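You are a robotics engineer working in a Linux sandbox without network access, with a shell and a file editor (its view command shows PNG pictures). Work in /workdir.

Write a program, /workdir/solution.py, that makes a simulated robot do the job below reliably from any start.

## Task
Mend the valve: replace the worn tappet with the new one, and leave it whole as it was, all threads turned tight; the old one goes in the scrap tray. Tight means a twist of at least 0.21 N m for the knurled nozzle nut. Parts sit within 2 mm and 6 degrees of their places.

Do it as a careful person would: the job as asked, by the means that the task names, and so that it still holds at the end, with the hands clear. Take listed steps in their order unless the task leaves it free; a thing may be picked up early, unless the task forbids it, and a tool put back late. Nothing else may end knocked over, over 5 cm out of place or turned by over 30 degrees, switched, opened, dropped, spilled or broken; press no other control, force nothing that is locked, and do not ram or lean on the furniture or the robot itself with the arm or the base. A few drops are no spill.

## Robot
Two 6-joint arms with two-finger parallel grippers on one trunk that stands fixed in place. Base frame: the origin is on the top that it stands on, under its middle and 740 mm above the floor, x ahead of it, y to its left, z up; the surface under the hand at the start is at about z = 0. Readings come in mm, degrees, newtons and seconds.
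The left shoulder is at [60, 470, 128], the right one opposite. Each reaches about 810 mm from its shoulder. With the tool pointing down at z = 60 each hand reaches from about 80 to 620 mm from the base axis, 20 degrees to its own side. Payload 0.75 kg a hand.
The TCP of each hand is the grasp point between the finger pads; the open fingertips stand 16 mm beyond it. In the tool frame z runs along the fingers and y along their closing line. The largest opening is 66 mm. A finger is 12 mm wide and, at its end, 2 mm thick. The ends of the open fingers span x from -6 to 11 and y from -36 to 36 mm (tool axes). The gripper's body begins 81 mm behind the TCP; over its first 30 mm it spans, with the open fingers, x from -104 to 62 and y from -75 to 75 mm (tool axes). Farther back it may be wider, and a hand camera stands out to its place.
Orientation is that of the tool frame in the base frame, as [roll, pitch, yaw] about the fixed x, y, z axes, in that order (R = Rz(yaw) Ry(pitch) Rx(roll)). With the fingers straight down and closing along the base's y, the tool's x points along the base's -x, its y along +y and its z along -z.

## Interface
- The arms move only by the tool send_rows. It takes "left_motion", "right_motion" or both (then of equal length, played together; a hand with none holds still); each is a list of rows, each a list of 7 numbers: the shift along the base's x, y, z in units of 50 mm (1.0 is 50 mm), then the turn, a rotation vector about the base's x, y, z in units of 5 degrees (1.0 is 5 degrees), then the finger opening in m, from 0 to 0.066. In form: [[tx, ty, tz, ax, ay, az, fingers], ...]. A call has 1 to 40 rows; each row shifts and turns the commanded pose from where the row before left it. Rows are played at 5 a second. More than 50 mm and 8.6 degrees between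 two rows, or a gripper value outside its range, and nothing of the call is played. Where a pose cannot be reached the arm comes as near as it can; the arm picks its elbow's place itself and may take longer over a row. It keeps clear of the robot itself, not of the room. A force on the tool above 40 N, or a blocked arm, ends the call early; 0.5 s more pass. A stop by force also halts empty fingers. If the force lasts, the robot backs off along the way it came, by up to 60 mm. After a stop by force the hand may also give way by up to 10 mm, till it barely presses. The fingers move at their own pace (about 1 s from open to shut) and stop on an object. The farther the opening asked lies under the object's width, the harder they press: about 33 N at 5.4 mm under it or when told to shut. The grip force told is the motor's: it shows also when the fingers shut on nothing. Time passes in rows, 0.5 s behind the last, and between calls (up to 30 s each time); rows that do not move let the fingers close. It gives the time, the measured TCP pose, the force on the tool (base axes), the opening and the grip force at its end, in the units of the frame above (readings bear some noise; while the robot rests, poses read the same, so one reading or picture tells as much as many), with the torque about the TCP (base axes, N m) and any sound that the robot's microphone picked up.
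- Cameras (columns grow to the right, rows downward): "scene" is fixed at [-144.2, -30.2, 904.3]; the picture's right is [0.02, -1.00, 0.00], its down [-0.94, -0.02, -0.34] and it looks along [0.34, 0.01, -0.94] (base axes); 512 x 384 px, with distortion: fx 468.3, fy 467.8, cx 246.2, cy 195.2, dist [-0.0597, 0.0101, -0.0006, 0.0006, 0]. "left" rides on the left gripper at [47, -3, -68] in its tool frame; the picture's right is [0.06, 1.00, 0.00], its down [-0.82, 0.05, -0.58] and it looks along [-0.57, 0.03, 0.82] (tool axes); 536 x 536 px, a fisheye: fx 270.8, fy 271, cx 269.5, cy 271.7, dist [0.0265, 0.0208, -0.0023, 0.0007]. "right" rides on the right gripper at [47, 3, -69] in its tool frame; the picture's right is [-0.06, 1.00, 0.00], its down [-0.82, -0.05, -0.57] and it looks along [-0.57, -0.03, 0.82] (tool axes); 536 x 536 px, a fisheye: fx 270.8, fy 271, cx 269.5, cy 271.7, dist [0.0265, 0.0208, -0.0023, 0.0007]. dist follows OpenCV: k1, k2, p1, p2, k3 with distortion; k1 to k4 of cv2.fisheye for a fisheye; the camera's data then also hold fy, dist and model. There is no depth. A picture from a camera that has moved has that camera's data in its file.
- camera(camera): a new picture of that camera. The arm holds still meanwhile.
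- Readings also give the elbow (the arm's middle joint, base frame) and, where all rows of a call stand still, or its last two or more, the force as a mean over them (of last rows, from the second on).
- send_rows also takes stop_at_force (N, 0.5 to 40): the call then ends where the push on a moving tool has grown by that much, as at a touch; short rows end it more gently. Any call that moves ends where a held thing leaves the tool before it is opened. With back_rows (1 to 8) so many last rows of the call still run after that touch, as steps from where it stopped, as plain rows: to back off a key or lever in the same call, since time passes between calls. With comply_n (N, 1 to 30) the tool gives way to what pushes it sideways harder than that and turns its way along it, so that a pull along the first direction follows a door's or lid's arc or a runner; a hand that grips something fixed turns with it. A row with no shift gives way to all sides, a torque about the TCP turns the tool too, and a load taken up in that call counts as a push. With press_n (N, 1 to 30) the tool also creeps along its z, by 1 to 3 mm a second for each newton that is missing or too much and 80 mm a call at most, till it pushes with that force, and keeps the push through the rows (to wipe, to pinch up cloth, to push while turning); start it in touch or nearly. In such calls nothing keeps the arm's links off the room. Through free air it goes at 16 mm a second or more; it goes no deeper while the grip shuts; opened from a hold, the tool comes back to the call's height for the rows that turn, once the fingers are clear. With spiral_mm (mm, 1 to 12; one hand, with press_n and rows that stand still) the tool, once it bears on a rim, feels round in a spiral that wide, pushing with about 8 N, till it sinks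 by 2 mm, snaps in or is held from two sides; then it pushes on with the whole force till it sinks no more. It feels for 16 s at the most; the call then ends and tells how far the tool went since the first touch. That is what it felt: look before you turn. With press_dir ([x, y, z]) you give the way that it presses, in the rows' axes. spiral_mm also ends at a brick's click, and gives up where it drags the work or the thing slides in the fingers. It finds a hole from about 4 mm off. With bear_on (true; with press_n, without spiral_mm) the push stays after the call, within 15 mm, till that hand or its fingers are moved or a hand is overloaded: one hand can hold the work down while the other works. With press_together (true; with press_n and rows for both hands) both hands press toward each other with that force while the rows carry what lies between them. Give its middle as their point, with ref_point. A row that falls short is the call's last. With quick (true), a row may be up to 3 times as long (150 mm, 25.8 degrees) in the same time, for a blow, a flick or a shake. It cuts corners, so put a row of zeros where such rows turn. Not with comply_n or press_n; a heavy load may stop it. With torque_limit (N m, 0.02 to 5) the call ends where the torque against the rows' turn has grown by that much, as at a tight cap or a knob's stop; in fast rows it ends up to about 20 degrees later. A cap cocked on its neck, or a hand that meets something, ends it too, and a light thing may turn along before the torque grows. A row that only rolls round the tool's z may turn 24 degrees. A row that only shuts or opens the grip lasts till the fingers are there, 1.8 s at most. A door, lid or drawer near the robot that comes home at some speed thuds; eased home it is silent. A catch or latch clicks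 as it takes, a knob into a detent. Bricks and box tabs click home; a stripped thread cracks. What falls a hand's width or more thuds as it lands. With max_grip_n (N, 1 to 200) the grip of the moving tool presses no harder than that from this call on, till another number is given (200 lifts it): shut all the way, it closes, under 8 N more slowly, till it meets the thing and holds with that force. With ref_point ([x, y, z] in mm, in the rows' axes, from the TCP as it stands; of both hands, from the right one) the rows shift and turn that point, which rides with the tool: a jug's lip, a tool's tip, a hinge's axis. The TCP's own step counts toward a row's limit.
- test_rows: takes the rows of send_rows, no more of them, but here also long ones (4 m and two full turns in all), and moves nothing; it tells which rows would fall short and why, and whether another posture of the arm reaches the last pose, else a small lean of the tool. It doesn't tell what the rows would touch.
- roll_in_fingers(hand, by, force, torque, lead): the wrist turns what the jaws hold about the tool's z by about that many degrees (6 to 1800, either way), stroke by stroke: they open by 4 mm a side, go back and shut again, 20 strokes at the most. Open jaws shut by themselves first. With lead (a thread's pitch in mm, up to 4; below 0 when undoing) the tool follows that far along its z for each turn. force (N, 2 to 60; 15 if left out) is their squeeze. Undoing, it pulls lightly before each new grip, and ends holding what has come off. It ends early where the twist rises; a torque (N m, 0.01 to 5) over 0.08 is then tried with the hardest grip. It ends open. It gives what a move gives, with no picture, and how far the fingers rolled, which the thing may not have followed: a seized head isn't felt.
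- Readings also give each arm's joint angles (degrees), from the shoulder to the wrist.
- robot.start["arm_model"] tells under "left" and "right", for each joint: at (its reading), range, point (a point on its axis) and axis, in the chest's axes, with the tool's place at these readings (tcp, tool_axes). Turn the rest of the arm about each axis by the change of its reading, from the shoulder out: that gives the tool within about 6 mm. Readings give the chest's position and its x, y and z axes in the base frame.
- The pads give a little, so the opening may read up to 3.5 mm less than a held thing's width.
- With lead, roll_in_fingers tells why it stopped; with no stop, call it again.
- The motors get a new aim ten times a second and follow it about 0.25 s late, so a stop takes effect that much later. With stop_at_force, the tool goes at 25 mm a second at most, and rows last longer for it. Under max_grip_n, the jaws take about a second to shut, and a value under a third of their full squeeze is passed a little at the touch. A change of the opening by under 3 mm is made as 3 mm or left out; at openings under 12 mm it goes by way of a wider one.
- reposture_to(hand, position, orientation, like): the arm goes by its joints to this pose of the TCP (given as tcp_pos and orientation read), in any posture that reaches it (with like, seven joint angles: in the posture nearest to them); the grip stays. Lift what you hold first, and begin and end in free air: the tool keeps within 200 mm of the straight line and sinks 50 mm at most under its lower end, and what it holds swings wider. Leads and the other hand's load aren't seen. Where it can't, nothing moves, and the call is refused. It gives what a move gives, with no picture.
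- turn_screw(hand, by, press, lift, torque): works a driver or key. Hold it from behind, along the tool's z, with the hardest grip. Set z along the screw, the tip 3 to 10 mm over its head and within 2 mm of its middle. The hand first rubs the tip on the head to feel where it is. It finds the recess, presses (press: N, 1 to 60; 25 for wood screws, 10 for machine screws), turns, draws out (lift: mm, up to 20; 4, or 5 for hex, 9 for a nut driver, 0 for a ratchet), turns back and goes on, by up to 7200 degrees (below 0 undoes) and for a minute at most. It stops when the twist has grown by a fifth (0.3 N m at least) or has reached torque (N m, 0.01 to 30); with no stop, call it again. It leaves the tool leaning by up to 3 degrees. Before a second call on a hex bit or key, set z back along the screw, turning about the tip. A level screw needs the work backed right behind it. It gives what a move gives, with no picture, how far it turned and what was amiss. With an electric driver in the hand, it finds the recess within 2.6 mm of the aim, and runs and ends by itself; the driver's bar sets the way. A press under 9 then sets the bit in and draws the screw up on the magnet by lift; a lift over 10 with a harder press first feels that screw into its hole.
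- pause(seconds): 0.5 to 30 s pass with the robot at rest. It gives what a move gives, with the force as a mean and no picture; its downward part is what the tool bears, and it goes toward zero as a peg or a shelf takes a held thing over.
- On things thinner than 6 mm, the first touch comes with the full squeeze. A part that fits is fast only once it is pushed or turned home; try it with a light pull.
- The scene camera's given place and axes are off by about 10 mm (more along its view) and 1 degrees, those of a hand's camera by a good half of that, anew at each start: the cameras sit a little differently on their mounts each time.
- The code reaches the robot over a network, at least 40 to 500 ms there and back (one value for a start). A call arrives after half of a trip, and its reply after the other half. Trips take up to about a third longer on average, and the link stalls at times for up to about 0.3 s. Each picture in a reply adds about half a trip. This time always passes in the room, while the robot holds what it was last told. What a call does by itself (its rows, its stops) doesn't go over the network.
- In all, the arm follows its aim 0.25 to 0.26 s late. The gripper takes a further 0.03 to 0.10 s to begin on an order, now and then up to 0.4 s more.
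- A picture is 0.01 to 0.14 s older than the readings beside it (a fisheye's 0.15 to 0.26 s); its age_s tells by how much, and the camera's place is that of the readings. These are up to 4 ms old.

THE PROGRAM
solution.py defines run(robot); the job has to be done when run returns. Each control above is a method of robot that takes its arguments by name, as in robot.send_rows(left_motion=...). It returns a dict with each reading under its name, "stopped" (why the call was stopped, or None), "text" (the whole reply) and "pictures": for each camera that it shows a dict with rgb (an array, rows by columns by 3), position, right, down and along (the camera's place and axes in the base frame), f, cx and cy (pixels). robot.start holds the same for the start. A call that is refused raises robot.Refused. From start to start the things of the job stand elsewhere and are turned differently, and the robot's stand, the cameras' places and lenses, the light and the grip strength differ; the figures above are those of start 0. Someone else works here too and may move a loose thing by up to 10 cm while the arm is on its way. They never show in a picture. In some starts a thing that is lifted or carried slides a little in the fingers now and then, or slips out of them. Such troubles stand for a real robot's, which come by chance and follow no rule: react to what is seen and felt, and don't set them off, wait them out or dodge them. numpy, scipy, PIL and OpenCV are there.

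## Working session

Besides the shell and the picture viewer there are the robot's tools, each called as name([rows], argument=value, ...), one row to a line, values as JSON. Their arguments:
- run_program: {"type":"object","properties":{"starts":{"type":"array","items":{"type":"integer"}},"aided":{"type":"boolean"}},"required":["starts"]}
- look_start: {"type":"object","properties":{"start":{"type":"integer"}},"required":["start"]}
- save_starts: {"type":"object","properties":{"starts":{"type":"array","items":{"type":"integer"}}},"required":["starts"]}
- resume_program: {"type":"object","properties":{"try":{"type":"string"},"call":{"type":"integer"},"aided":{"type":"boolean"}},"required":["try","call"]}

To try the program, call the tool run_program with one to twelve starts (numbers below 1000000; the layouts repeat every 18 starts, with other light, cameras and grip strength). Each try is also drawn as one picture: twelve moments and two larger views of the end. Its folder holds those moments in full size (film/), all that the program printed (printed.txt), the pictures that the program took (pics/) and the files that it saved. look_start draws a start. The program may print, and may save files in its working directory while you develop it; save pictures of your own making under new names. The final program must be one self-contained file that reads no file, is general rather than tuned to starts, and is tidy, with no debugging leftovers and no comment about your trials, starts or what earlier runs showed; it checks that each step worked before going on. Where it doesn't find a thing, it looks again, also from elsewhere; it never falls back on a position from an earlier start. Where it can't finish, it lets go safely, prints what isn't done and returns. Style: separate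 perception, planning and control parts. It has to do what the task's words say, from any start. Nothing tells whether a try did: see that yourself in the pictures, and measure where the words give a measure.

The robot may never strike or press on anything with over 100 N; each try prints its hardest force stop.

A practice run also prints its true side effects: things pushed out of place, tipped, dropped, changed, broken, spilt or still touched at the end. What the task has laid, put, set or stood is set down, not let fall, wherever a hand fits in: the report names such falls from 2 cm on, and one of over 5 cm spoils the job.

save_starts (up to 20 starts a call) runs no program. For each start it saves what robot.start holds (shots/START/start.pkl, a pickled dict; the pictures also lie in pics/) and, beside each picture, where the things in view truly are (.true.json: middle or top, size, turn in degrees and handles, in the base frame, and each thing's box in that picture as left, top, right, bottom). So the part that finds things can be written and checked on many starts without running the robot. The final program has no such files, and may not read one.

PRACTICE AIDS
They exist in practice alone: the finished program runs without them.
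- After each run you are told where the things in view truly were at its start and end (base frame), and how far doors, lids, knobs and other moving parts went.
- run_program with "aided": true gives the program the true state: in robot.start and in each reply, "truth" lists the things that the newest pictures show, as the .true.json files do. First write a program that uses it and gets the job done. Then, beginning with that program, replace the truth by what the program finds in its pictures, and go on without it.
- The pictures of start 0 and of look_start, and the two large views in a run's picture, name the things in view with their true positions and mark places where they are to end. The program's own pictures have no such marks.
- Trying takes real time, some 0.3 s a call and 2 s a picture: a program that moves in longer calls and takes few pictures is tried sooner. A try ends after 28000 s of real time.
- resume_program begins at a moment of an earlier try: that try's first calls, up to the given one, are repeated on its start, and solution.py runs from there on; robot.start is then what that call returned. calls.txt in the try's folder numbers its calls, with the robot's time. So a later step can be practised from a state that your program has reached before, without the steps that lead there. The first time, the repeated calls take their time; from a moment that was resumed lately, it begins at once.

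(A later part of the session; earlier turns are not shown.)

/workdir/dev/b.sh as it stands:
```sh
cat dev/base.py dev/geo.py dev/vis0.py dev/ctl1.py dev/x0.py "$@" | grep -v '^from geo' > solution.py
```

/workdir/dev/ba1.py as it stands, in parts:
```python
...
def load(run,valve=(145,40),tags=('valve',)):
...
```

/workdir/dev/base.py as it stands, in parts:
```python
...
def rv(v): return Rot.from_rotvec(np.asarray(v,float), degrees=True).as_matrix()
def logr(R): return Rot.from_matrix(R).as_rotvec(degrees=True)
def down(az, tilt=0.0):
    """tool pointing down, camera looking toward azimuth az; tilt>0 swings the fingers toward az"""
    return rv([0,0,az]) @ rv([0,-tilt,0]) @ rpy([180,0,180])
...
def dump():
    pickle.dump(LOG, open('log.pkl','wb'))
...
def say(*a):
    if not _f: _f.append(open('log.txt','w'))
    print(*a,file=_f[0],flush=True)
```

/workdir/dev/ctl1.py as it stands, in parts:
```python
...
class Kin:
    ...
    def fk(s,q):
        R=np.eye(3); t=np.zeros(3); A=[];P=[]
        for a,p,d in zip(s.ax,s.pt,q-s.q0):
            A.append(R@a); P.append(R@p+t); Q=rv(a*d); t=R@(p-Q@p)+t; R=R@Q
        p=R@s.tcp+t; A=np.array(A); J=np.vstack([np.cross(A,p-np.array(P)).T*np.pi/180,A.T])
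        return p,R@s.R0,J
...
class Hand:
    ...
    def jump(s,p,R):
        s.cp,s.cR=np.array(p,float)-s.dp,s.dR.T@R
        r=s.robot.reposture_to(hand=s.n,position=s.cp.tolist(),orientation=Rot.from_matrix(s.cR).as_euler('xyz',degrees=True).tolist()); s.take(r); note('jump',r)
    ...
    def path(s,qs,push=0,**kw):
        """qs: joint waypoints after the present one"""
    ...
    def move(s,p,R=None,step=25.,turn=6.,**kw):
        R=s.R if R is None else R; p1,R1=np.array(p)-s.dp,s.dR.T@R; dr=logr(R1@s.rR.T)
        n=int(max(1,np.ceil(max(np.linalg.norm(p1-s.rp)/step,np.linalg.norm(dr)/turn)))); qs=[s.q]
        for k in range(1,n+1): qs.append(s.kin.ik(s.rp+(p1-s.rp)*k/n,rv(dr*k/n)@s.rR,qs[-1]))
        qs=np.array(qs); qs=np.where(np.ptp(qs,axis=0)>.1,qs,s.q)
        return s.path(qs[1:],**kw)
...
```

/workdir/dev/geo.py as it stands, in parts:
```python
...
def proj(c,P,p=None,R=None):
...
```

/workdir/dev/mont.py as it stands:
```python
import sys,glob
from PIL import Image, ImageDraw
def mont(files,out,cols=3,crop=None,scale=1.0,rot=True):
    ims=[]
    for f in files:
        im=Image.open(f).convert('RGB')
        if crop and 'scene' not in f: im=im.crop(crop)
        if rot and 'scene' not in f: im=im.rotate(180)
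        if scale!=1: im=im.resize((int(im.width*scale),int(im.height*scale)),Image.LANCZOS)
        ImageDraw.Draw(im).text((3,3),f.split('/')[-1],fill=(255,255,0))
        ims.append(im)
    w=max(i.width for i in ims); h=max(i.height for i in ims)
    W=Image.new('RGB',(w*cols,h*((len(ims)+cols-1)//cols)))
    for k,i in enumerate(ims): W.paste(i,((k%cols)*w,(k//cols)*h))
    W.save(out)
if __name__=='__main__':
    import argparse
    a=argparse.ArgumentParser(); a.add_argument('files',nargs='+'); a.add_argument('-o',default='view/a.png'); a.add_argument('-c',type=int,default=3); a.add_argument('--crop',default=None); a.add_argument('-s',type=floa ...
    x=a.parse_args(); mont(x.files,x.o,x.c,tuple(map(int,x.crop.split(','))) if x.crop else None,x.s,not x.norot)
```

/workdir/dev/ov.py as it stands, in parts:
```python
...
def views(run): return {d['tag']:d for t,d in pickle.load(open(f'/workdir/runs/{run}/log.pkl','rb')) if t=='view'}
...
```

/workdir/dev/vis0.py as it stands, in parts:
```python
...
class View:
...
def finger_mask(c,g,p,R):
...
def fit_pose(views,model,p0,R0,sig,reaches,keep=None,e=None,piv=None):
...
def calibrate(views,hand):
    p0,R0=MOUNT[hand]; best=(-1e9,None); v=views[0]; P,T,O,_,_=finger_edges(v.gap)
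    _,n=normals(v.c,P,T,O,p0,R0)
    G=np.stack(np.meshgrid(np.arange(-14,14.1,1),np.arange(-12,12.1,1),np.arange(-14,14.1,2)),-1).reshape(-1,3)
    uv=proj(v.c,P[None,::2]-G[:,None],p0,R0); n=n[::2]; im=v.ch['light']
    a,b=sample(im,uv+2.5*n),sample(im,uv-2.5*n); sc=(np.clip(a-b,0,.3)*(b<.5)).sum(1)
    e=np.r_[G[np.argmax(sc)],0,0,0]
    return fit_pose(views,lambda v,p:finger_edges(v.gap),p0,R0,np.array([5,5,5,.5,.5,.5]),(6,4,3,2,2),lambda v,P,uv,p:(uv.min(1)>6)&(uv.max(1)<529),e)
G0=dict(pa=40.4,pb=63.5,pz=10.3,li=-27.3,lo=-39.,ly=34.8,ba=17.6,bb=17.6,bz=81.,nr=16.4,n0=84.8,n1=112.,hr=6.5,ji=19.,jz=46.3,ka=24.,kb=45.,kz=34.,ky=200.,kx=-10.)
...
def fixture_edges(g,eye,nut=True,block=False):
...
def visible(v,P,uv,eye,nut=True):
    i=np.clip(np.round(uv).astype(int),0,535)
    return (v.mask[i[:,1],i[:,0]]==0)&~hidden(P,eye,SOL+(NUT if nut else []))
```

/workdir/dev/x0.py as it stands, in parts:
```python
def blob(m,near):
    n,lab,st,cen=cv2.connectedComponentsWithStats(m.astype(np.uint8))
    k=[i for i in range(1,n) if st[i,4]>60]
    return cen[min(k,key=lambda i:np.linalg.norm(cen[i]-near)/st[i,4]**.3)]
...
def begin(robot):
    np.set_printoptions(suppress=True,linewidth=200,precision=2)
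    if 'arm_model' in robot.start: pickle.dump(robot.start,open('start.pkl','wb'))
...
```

View /workdir/view/a.png

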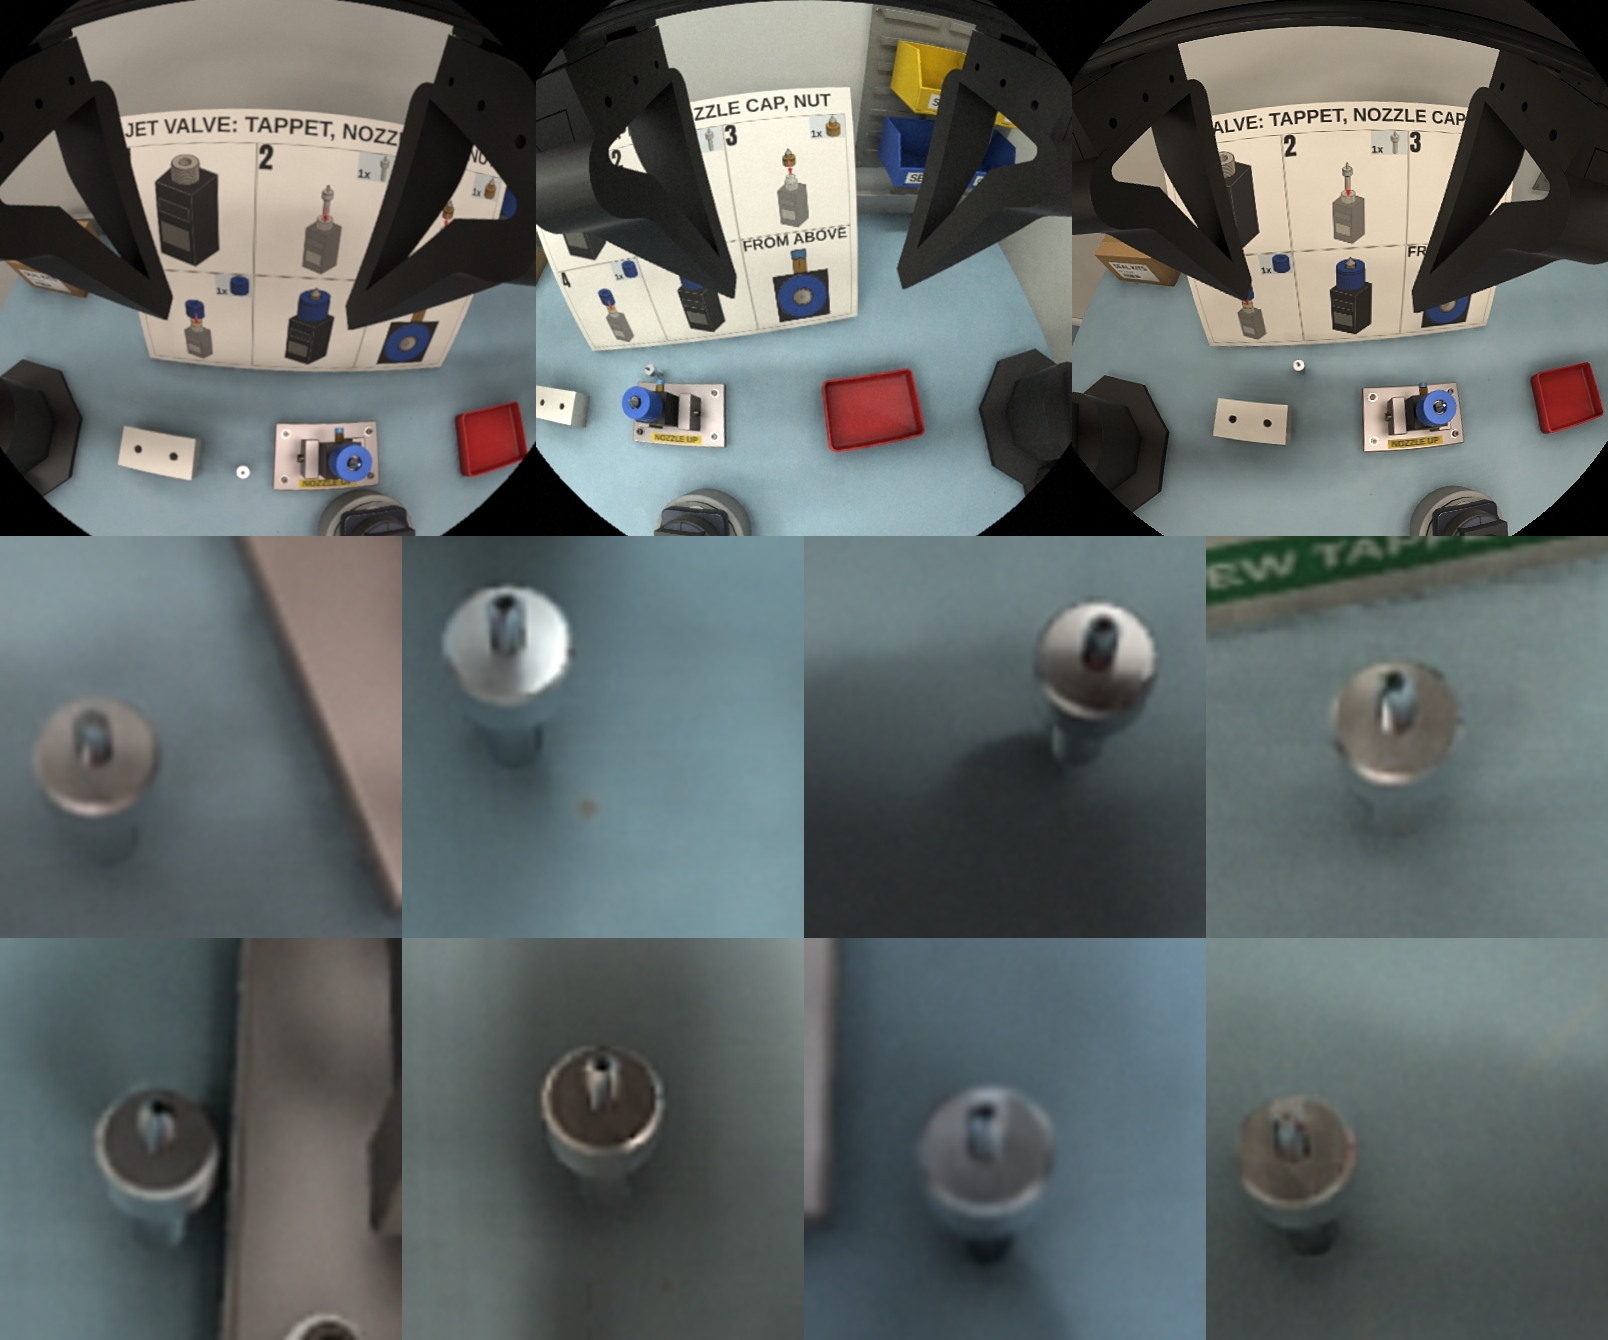

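```bash
cd /workdir; cat > dev/t6.py <<'E'
import sys,pickle,numpy as np; sys.path.insert(0,'dev')
from vis0 import *
from scipy.optimize import least_squares
np.set_printoptions(suppress=True,linewidth=200,precision=2)
out={}
for st in (1,2,4,7,10,12,16,24):
    D=pickle.load(open(f'runs/021_start{st}/views.pkl','rb'))
    for h in ('left','right'):
        E=[d for d in D if d['hand']==h]; V=np.array([*E[-1]['truth']['knurled nozzle nut']['centre'][:2],0])
        vs=[View(d['c'],d['gap']) for d in E]
        mp,mR,e,r,C=calibrate(vs[:2],h); res=[]
        dp=np.zeros(3); dR=np.eye(3)
        order=[2,3,4,0]+list(range(5,len(E)))
        for n,i in enumerate(order):
            d,v=E[i],vs[i]; pt=d['rp']+dp-V; Rt=dR@d['rR']; p0,R0=pt+Rt@mp,Rt@mR; v.mask=finger_mask(v.c,v.gap,mp,mR)
            P=np.array([[0,0,100.],[-32,0,10]]); pred=proj(v.c,P,p0,R0); sig=np.array([8,8,8,3,3,3.]); e=None
            try:
                if n<4:
                    ob=np.array([blob(v.ch['blue']>.3,pred[0]),blob(v.ch['yellow']>.45,pred[1])])
                    if n==0: e=least_squares(lambda e:np.r_[(proj(v.c,P,pt+e[:3]+rv(e[3:])@(p0-pt),rv(e[3:])@R0)-ob).ravel()/3,e/sig],np.zeros(6)).x
                p,R,e,r,C=fit_pose([v],lambda v,p:fixture_edges(G0,p),p0,R0,sig,(12,10,8,6,4,3,2,2),lambda v,P,uv,eye:visible(v,P,uv,eye),e,pt)
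            except Exception as x: print('fail',st,h,d['tag'],x); continue
            a,b=dp+e[:3],rv(e[3:])@dR
            if n<2: dp,dR=a,b
            res.append(dict(tag=d['tag'],q=d['q'],rp=d['rp'],rR=d['rR'],p=d['rp']+a,R=b@d['rR'],C=C,n=len(r),med=np.median(np.abs(r)),mount=(mp,mR),F=d['F']))
        out[st,h]=res
        if st in(1,10):
            for x in res: print(st,h,x['tag'],x['p']-x['rp'],logr(x['R']@x['rR'].T),x['n'],round(x['med'],2),np.sqrt(np.diag(x['C'])))
pickle.dump(out,open('dev/poses.pkl','wb'))
E
time python3 dev/t6.py
```

```text
fail 1 left v220 name 'blob' is not defined
fail 1 left v165a name 'blob' is not defined
fail 1 left v165b name 'blob' is not defined
fail 1 left survey name 'blob' is not defined
1 left near [-6.   -6.99  3.46] [-1.03  0.12 -0.16] 106 0.24 [1.22 0.95 1.08 0.43 0.24 0.42]
1 left far [ 0.31 -5.92  9.82] [ 1.1  -0.84 -0.96] 97 0.21 [1.45 2.55 2.19 0.88 0.28 0.42]
1 left tilt [-0.01 -6.74 13.35] [ 2.86 -0.75 -1.4 ] 119 0.43 [0.94 1.44 1.38 0.72 0.17 0.41]
1 left t170 [-4.11 -6.22  2.82] [-1.47 -0.07 -0.72] 90 0.21 [1.39 1.23 0.97 0.43 0.43 0.29]
1 left t120 [-3.96 -8.89  4.32] [ 0.07  0.22 -0.59] 58 0.28 [1.33 1.54 1.21 0.76 0.58 0.31]
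1 left t85 [-5.15  4.11  5.3 ] [0.04 0.9  0.14] 15 0.05 [3.42 3.61 2.92 2.15 1.91 1.03]
fail 1 right v220 name 'blob' is not defined
fail 1 right v165a name 'blob' is not defined
fail 1 right v165b name 'blob' is not defined
fail 1 right survey name 'blob' is not defined
1 right near [-0.07  5.49  5.58] [ 0.92 -1.85  0.78] 119 0.3 [2.02 1.58 2.11 0.54 0.28 0.47]
1 right far [ 4.24 -3.06  4.3 ] [ 0.03 -2.85  0.33] 108 0.23 [2.44 2.4  2.98 0.66 0.29 0.51]
1 right tilt [-1.34  2.23 -0.84] [ 0.82 -1.88  0.46] 117 0.25 [1.38 1.88 2.26 0.61 0.22 0.37]
fail 2 left v220 name 'blob' is not defined
fail 2 left v165a name 'blob' is not defined
fail 2 left v165b name 'blob' is not defined
fail 2 left survey name 'blob' is not defined
fail 2 right v220 name 'blob' is not defined
fail 2 right v165a name 'blob' is not defined
fail 2 right v165b name 'blob' is not defined
fail 2 right survey name 'blob' is not defined
fail 4 left v220 name 'blob' is not defined
fail 4 left v165a name 'blob' is not defined
fail 4 left v165b name 'blob' is not defined
fail 4 left survey name 'blob' is not defined
fail 4 right v220 name 'blob' is not defined
fail 4 right v165a name 'blob' is not defined
fail 4 right v165b name 'blob' is not defined
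fail 4 right survey name 'blob' is not defined
fail 7 left v220 name 'blob' is not defined
fail 7 left v165a name 'blob' is not defined
fail 7 left v165b name 'blob' is not defined
fail 7 left survey name 'blob' is not defined
fail 7 right v220 name 'blob' is not defined
fail 7 right v165a name 'blob' is not defined
fail 7 right v165b name 'blob' is not defined
fail 7 right survey name 'blob' is not defined
fail 10 left v220 name 'blob' is not defined
fail 10 left v165a name 'blob' is not defined
fail 10 left v165b name 'blob' is not defined
fail 10 left survey name 'blob' is not defined
10 left near [-5.47 -2.64  3.13] [-0.68  1.22  2.19] 98 0.28 [1.9  1.3  1.29 0.38 0.33 0.63]
10 left far [-1.64 -7.21 12.92] [2.77 0.52 1.67] 121 0.35 [1.29 2.03 1.65 0.74 0.19 0.43]
10 left tilt [-2.86 -3.22  4.73] [-0.21  1.49  2.23] 129 0.26 [0.82 1.05 0.96 0.42 0.15 0.34]
10 left t170 [-3.33 -3.63  1.54] [-1.14  0.91  1.63] 108 0.17 [0.44 0.59 0.51 0.18 0.17 0.29]
10 left t120 [-3.71 -2.66  0.66] [-1.21  1.22  2.16] 81 0.3 [0.32 0.68 0.39 0.28 0.18 0.26]
10 left t85 [-4.05 -2.98  0.93] [-1.14  1.19  2.24] 65 0.17 [0.29 0.73 0.29 0.41 0.2  0.22]
fail 10 right v220 name 'blob' is not defined
fail 10 right v165a name 'blob' is not defined
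fail 10 right v165b name 'blob' is not defined
fail 10 right survey name 'blob' is not defined
10 right near [ 1.41 -0.25  3.7 ] [-0.27 -0.18 -1.74] 106 0.29 [3.13 1.68 2.44 0.54 0.37 0.72]
10 right far [1.48 0.04 0.33] [-0.22 -0.27 -1.95] 118 0.29 [1.86 2.12 2.51 0.58 0.23 0.41]
10 right tilt [ 1.81 -2.11  3.05] [-1.16  1.04 -1.37] 129 0.23 [1.62 1.73 2.47 0.66 0.2  0.42]
fail 12 left v220 name 'blob' is not defined
fail 12 left v165a name 'blob' is not defined
fail 12 left v165b name 'blob' is not defined
fail 12 left survey name 'blob' is not defined
fail 12 right v220 name 'blob' is not defined
fail 12 right v165a name 'blob' is not defined
fail 12 right v165b name 'blob' is not defined
fail 12 right survey name 'blob' is not defined
fail 16 left v220 name 'blob' is not defined
fail 16 left v165a name 'blob' is not defined
fail 16 left v165b name 'blob' is not defined
fail 16 left survey name 'blob' is not defined
fail 16 right v220 name 'blob' is not defined
fail 16 right v165a name 'blob' is not defined
fail 16 right v165b name 'blob' is not defined
fail 16 right survey name 'blob' is not defined
fail 24 left v220 name 'blob' is not defined
fail 24 left v165a name 'blob' is not defined
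fail 24 left v165b name 'blob' is not defined
fail 24 left survey name 'blob' is not defined
fail 24 right v220 name 'blob' is not defined
fail 24 right v165a name 'blob' is not defined
fail 24 right v165b name 'blob' is not defined
fail 24 right survey name 'blob' is not defined
numpy/_core/fromnumeric.py:3860: RuntimeWarning: Mean of empty slice.
  return _methods._mean(a, axis=axis, dtype=dtype,
numpy/_core/_methods.py:144: RuntimeWarning: invalid value encountered in scalar divide
  ret = ret.dtype.type(ret / rcount)

real	0m5.029s
user	0m5.015s
sys	0m0.196s
```

```bash
cd /workdir; sed -n 1,4p dev/x0.py >> dev/vis0.py; sed -i '1,4d' dev/x0.py; sed -i 's/^        if st in(1,10):/        if 0:/' dev/t6.py; python3 dev/t6.py 2>&1 | tail -n 5; cat > dev/t7.py <<'E'
import sys,pickle,numpy as np; sys.path.insert(0,'dev')
from geo import *
exec(open('dev/ctl1.py').read().split('PLAY=')[0])
np.set_printoptions(suppress=True,linewidth=200,precision=1)
out=pickle.load(open('dev/poses.pkl','rb'))
def basis(kin,q,mode):
    p,R,J=kin.fk(q); reach=abs(J[2,1])*57.3/400; r3=J[2,2]*57.3/250; B=[J*2.]
    if 'sag' in mode: B+=[J[:,[1]]*reach*.7,J[:,[2]]*r3*.7]
    if 'base' in mode:
        M=np.zeros((6,6)); M[:3,:3]=np.eye(3)*2; M[:3,3:]=np.cross(np.eye(3),p-kin.pt[0]).T*np.pi/180*.3; M[3:,3:]=np.eye(3)*.3; B.append(M)
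    if 'tool' in mode:
        M=np.zeros((6,6)); M[:3,:3]=R*.5; M[3:,3:]=R*.3; B.append(M)
    return np.hstack(B)
for mode in ([],['sag'],['sag','base'],['sag','base','tool']):
    tot=[];chi=[]
    for (st,h),res in out.items():
        kin=Kin(pickle.load(open(f'runs/021_start{st}/start.pkl','rb')),h)
        res=[x for x in res if x['n']>50]
        A=np.vstack([np.linalg.cholesky(np.linalg.inv(x['C']+np.diag([.2,.2,.2,.05,.05,.05])**2)).T@basis(kin,x['q'],mode) for x in res])
        y=[np.r_[x['p']-x['rp'],logr(x['R']@x['rR'].T)] for x in res]
        b=np.concatenate([np.linalg.cholesky(np.linalg.inv(x['C']+np.diag([.2,.2,.2,.05,.05,.05])**2)).T@u for x,u in zip(res,y)])
        w=np.linalg.solve(A.T@A+np.eye(A.shape[1]),A.T@b); chi.append(((A@w-b)**2).mean()**.5)
        r=[u-basis(kin,x['q'],mode)@w for x,u in zip(res,y)]; tot+=[(x['tag'],u) for x,u in zip(res,r)]
        if mode==['sag']: print(st,h[0],w*([2]*6+[.7,.7]),round(chi[-1],2))
    print(mode,np.round(np.mean(chi),2))
    for t in ('v220','v165a','survey','near','far','tilt','t120'):
        u=np.array([u for k,u in tot if k==t]); print('   ',t,np.median(np.abs(u),0).round(2).tolist()) if mode in(['sag'],['sag','base','tool']) else 0
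E
python3 dev/t7.py
```

```text
numpy/_core/fromnumeric.py:3860: RuntimeWarning: Mean of empty slice.
  return _methods._mean(a, axis=axis, dtype=dtype,
numpy/_core/_methods.py:144: RuntimeWarning: invalid value encountered in scalar divide
  ret = ret.dtype.type(ret / rcount)
[] 3.3
1 l [-0.8 -5.5  2.3  1.2 -2.5 -1.4  3.5 -0.3] 8.1
1 r [ 1.3  0.5 -1.4 -2.7 -0.9  1.1 -0.4 -0.7] 1.69
2 l [ 1.  -1.6  1.6  2.8 -3.6  0.9  0.7  0.6] 3.45
2 r [ 0.8  0.4 -0.4 -3.4  0.2 -3.5 -0.2 -0.3] 3.17
4 l [-2.2 -0.6 -2.8  5.7  5.  -0.   1.4 -0.2] 10.89
4 r [ 0.2 -0.5 -0.6  0.3 -0.8 -3.   0.2 -0.7] 1.39
7 l [-0.1  0.1 -0.3  0.1  0.2  3.6 -0.2 -0.1] 2.45
7 r [-0.4 -0.4 -0.2  1.1  0.4 -1.   0.2 -0.1] 1.13
10 l [ 0.2 -0.4  0.1  0.9 -0.8  1.9  0.2  0. ] 2.29
10 r [-0.   0.6 -1.8 -0.5  0.9  2.  -0.2 -0.8] 1.57
12 l [ 0.3  0.  -1.9 -1.7  0.8 -3.7  0.1 -1.2] 2.37
12 r [ 0.4  0.2 -2.  -0.6  0.1 -1.6  0.1 -1.1] 2.32
16 l [-1.  -0.5 -0.2  2.2  0.6  2.1  0.2 -0.4] 2.3
16 r [ 0.3 -0.2 -0.9 -1.5  0.7 -0.6 -0.  -0.5] 1.96
24 l [-0.5 -1.4 -0.4  2.3 -0.6  1.1  0.5 -0.8] 3.26
24 r [-0.9 -0.5 -0.   0.6  1.6 -2.6  0.2 -0.1] 1.45
['sag'] 3.11
    v220 [1.47, 0.91, 0.86, 0.16, 0.3, 0.23]
    v165a [0.33, 0.66, 0.38, 0.12, 0.22, 0.33]
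    survey [1.22, 2.09, 1.98, 0.71, 0.07, 0.41]
    near [2.27, 0.58, 2.78, 0.39, 0.35, 0.46]
    far [1.25, 2.5, 2.46, 0.88, 0.27, 0.36]
    tilt [1.3, 1.3, 2.34, 0.7, 0.41, 0.3]
    t120 [0.54, 1.34, 5.57, 0.29, 0.48, 0.28]
['sag', 'base'] 2.56
['sag', 'base', 'tool'] 2.33
    v220 [0.85, 0.92, 0.85, 0.1, 0.14, 0.04]
    v165a [0.21, 0.59, 0.69, 0.08, 0.11, 0.17]
    survey [1.33, 2.1, 1.92, 0.77, 0.1, 0.29]
    near [1.13, 0.57, 2.07, 0.34, 0.13, 0.32]
    far [0.67, 2.8, 2.94, 0.51, 0.16, 0.15]
    tilt [1.14, 1.24, 1.69, 0.66, 0.22, 0.27]
    t120 [0.45, 0.99, 1.11, 0.95, 0.12, 0.18]
```

```bash
cd /workdir; cat > dev/t8.py <<'E'
import pickle,numpy as np,cv2,glob,sys; sys.path.insert(0,'dev')
from vis0 import *
rows=[]
for tag,half in (('survey',25),('t170',25),('t85',33)):
  A=[];B=[]
  for st in (1,2,4,7,10,12,16,24):
    D=pickle.load(open(f'runs/021_start{st}/views.pkl','rb')); h=[d for d in D if d['tag']=='t85'][0]['hand']
    d=[d for d in D if d['tag']==tag and d['hand']==h][0]; v=View(d['c'])
    w=(v.n[...,0]-v.n[...,2])/(v.n[...,0]+v.n[...,2]+.2)
    uv=proj(d['c'],np.array(d['truth']['new tappet']['centre'])+[0,0,14]).astype(int)
    g=cv2.GaussianBlur(w,(0,0),3)-cv2.GaussianBlur(w,(0,0),half/3); s=g[uv[1]-28:uv[1]+28,uv[0]-28:uv[0]+28]; j=np.unravel_index(s.argmax(),s.shape); uv=uv+np.array(j[::-1])-28
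    cut=lambda im:cv2.resize(im[uv[1]-half:uv[1]+half,uv[0]-half:uv[0]+half][::-1,::-1],(198,198),interpolation=cv2.INTER_CUBIC)
    A.append(cut(d['c']['rgb'][...,::-1])); B.append(cv2.cvtColor(cut(np.clip(70+w*900,0,255).astype(np.uint8)),cv2.COLOR_GRAY2BGR))
  rows+=[np.hstack(A),np.hstack(B)]
cv2.imwrite('view/a.png',np.vstack(rows))
E
python3 dev/t8.py
```

```text
Traceback (most recent call last):
  File "/workdir/dev/t8.py", line 11, in <module>
    g=cv2.GaussianBlur(w,(0,0),3)-cv2.GaussianBlur(w,(0,0),half/3); s=g[uv[1]-28:uv[1]+28,uv[0]-28:uv[0]+28]; j=np.unravel_index(s.argmax(),s.shape); uv=uv+np.array(j[::-1])-28
                                                                                                                                 ~~~~~~~~^^
ValueError: attempt to get argmax of an empty sequence
```

View /workdir/view/a.png

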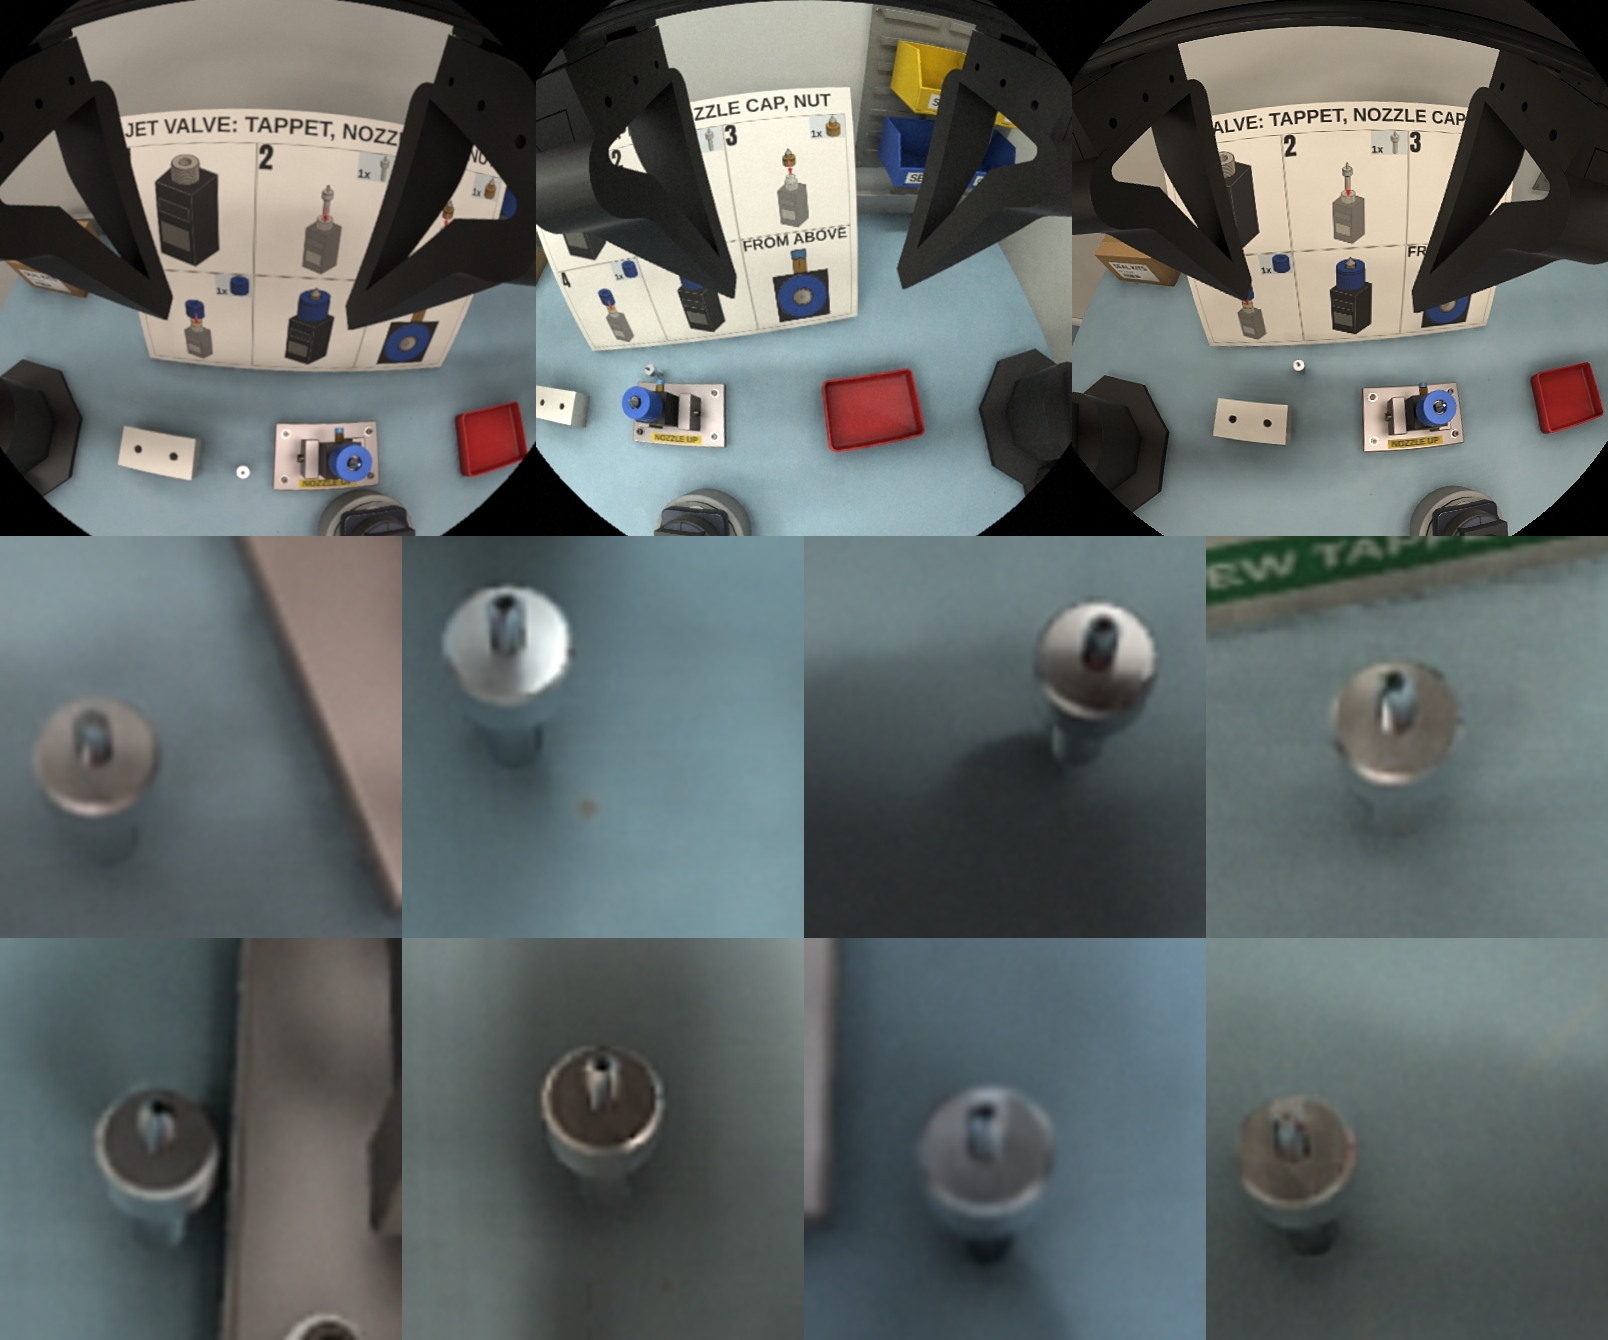

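```bash
cd /workdir; python3 - <<'E'
s=open('dev/t8.py').read()
s=s.replace("    g=cv2","    pad=lambda im:cv2.copyMakeBorder(np.ascontiguousarray(im),70,70,70,70,cv2.BORDER_CONSTANT); w=pad(w); uv=uv+70\n    g=cv2").replace("cut(d['c']['rgb'][...,::-1])","cut(pad(d['c']['rgb'][...,::-1]))")
open('dev/t8.py','w').write(s)
E
python3 dev/t8.py && echo ok
```

```text
ok
```

View /workdir/view/a.png

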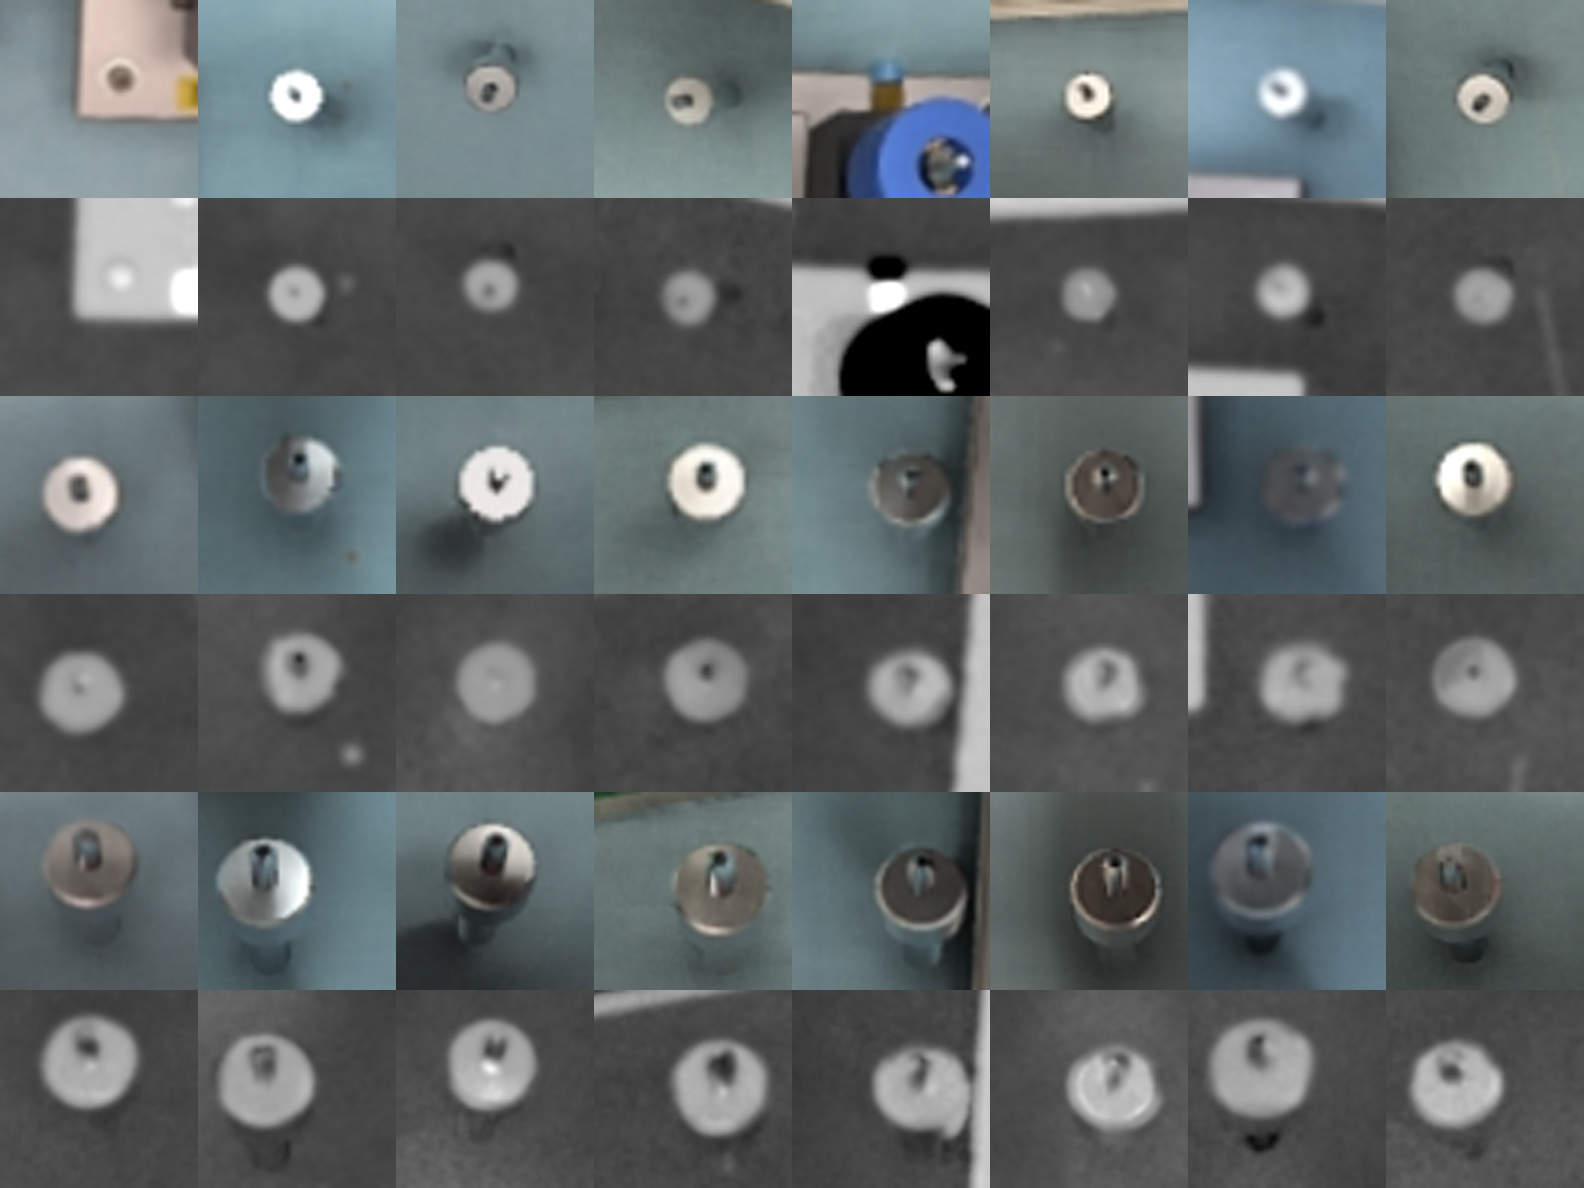

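```bash
cd /workdir; cat > dev/t9.py <<'E'
import pickle,numpy as np
np.set_printoptions(suppress=True,linewidth=200,precision=2)
S=sum([pickle.load(open(f'runs/012_start{s}/steps.pkl','rb')) for s in (0,4)],[])
q,sl,dq,mv,sl2,b,w=[np.array([s[i] for s in S]) for i in range(1,8)]
small=np.abs(dq).max(1)<6
for j in range(6):
    side=(sl[:,j]-b[:,j])/w[:,j]; t=f'j{j+1} hold {mv[small&(dq[:,j]==0),j].std():.3f} |'
    for lo,hi in ((1e-6,.15),(.15,.4),(.4,6)):
        for nm,k in (('same',side*dq[:,j]>0),('rev',side*dq[:,j]<=0)):
            m=small&k&(np.abs(dq[:,j])>lo)&(np.abs(dq[:,j])<hi); e=((mv-dq)[:,j]*np.sign(dq[:,j]))[m]
            t+=f' {nm}{hi} n{m.sum()} {e.mean():+.2f}±{e.std():.2f}' if m.sum()>3 else f' {nm}{hi} -'
    print(t)
for j in range(6):
    u=np.sort(np.abs(mv[small,j])); print(j+1,np.histogram(u,[0,.03,.06,.1,.15,.2,.3,.4,.5,.7])[0])
E
python3 dev/t9.py
```

```text
j1 hold 0.059 | same0.15 n19 -0.05±0.07 rev0.15 - same0.4 n32 -0.12±0.14 rev0.4 n5 -0.07±0.21 same6 n17 -0.06±0.18 rev6 n14 -0.01±0.17
j2 hold 0.071 | same0.15 n15 +0.13±0.23 rev0.15 n8 +0.08±0.18 same0.4 n53 +0.07±0.13 rev0.4 n43 +0.06±0.15 same6 n33 +0.10±0.16 rev6 n48 +0.08±0.18
j3 hold 0.107 | same0.15 - rev0.15 - same0.4 n25 +0.25±0.25 rev0.4 n18 +0.39±0.37 same6 n116 +0.12±0.26 rev6 n63 +0.15±0.29
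j4 hold 0.080 | same0.15 n50 +0.04±0.13 rev0.15 n38 +0.04±0.13 same0.4 n57 +0.07±0.17 rev0.4 n49 +0.02±0.15 same6 n11 +0.06±0.13 rev6 n11 +0.02±0.13
j5 hold 0.132 | same0.15 n30 +0.13±0.23 rev0.15 n12 +0.11±0.24 same0.4 n57 +0.04±0.21 rev0.4 n24 +0.14±0.24 same6 n118 +0.03±0.24 rev6 n86 +0.09±0.24
j6 hold 0.098 | same0.15 n34 +0.04±0.15 rev0.15 n21 +0.15±0.16 same0.4 n80 -0.00±0.20 rev0.4 n31 +0.13±0.16 same6 n32 -0.10±0.25 rev6 n13 +0.05±0.30
1 [182  78  40  22  10  15  11   9   4]
2 [79 52 45 16 20 38 26 31 27]
3 [58 40 25 18 10 13 15 14 49]
4 [97 48 45 41 20 36 39 34 16]
5 [28 16 24 17 11 32 30 15 29]
6 [96 45 31 31 33 38 45 30 15]
```

```bash
cd /workdir; cat > dev/e20.py <<'E'
def run(robot):
    begin(robot); L=Hand(robot,'left'); L.move([200,200,290]); L.jump([150,170,200],down(-60))
    for z,b in ((108,30),(45,90),(200,30)):
        out=[]
        for az in range(-240,80,20):
            lo,hi=30,190; u=np.array([np.cos(np.radians(b)),np.sin(np.radians(b)),0])
            for _ in range(5):
                d=(lo+hi)/2; a=u*200+[0,0,z]
                rows=[[*((a-L.cp)/50),0,0,(az+60)/5,.045],[*(u*(d-200)/50),0,0,0,.045]]
                ok='every row' in robot.test_rows(left_motion=[[float(x) for x in r] for r in rows])['text']
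                lo,hi=(lo,d) if ok else (d,hi)
            out.append(((b+180-az+180)%360-180,int(hi)))
        say(z,b,sorted(out))
E
sh dev/b.sh dev/e20.py
```

```text
(no output)
```

run_program(starts=[6], aided=true)

```text
start 6: the program ran to its end; ended at 61 s after 242 calls; force stops 0; side effects: none; picture: runs/022_start6/film.png
truly, at the start (base frame, mm): new tappet middle [37.0, -91.0, 24.0], turned -66.0 degrees; brass nozzle cap middle [95.0, 40.0, 109.0], turned -90.0 degrees; knurled nozzle nut middle [95.0, 40.0, 98.0], turned -90.0 degrees; scrap tray top [85.0, -210.0, 4.0], turned -90.0 degrees; leaflet middle [290.0, 13.0, 133.0], turned -89.0 degrees; scrap tray middle [85.0, -210.0, 11.0], turned -90.0 degrees; tappet block middle [85.0, 240.0, 17.0], turned -90.0 degrees
truly, at the end (base frame, mm): new tappet middle [37.0, -91.0, 24.0], turned -66.0 degrees; brass nozzle cap middle [95.0, 40.0, 109.0], turned -90.0 degrees; knurled nozzle nut middle [95.0, 40.0, 98.0], turned -90.0 degrees; scrap tray top [85.0, -210.0, 4.0], turned -90.0 degrees; tappet block middle [85.0, 240.0, 17.0], turned -90.0 degrees; leaflet middle [290.0, 13.0, 133.0], turned -89.0 degrees; scrap tray middle [85.0, -210.0, 11.0], turned -90.0 degrees; seal kit carton middle [345.0, 500.0, 43.0], turned -94.0 degrees
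```

```bash
cd /workdir; cat runs/022_start6/log.txt; python3 dev/mont.py shots/3/pics/000_scene.png runs/021_start12/film/05*.png runs/021_start2/film/05*.png -s 1.05 -c 3
```

```text
108 30 [(-170, 55), (-150, 50), (-130, 60), (-110, 70), (-90, 70), (-70, 70), (-50, 60), (-30, 40), (-10, 85), (10, 95), (30, 80), (50, 55), (70, 65), (90, 70), (150, 45), (170, 35)]
45 90 [(-150, 75), (-130, 90), (-110, 100), (-90, 100), (-70, 95), (-50, 90), (-30, 70), (-10, 120), (10, 130), (30, 120), (50, 90), (70, 95), (90, 95), (110, 95), (130, 90), (150, 75)]
200 30 [(-170, 35), (-150, 35), (-130, 35), (-110, 35), (-90, 35), (-70, 40), (-50, 35), (-30, 35), (-10, 35), (10, 65), (30, 60), (50, 35), (70, 35), (90, 40), (150, 35), (170, 35)]
```

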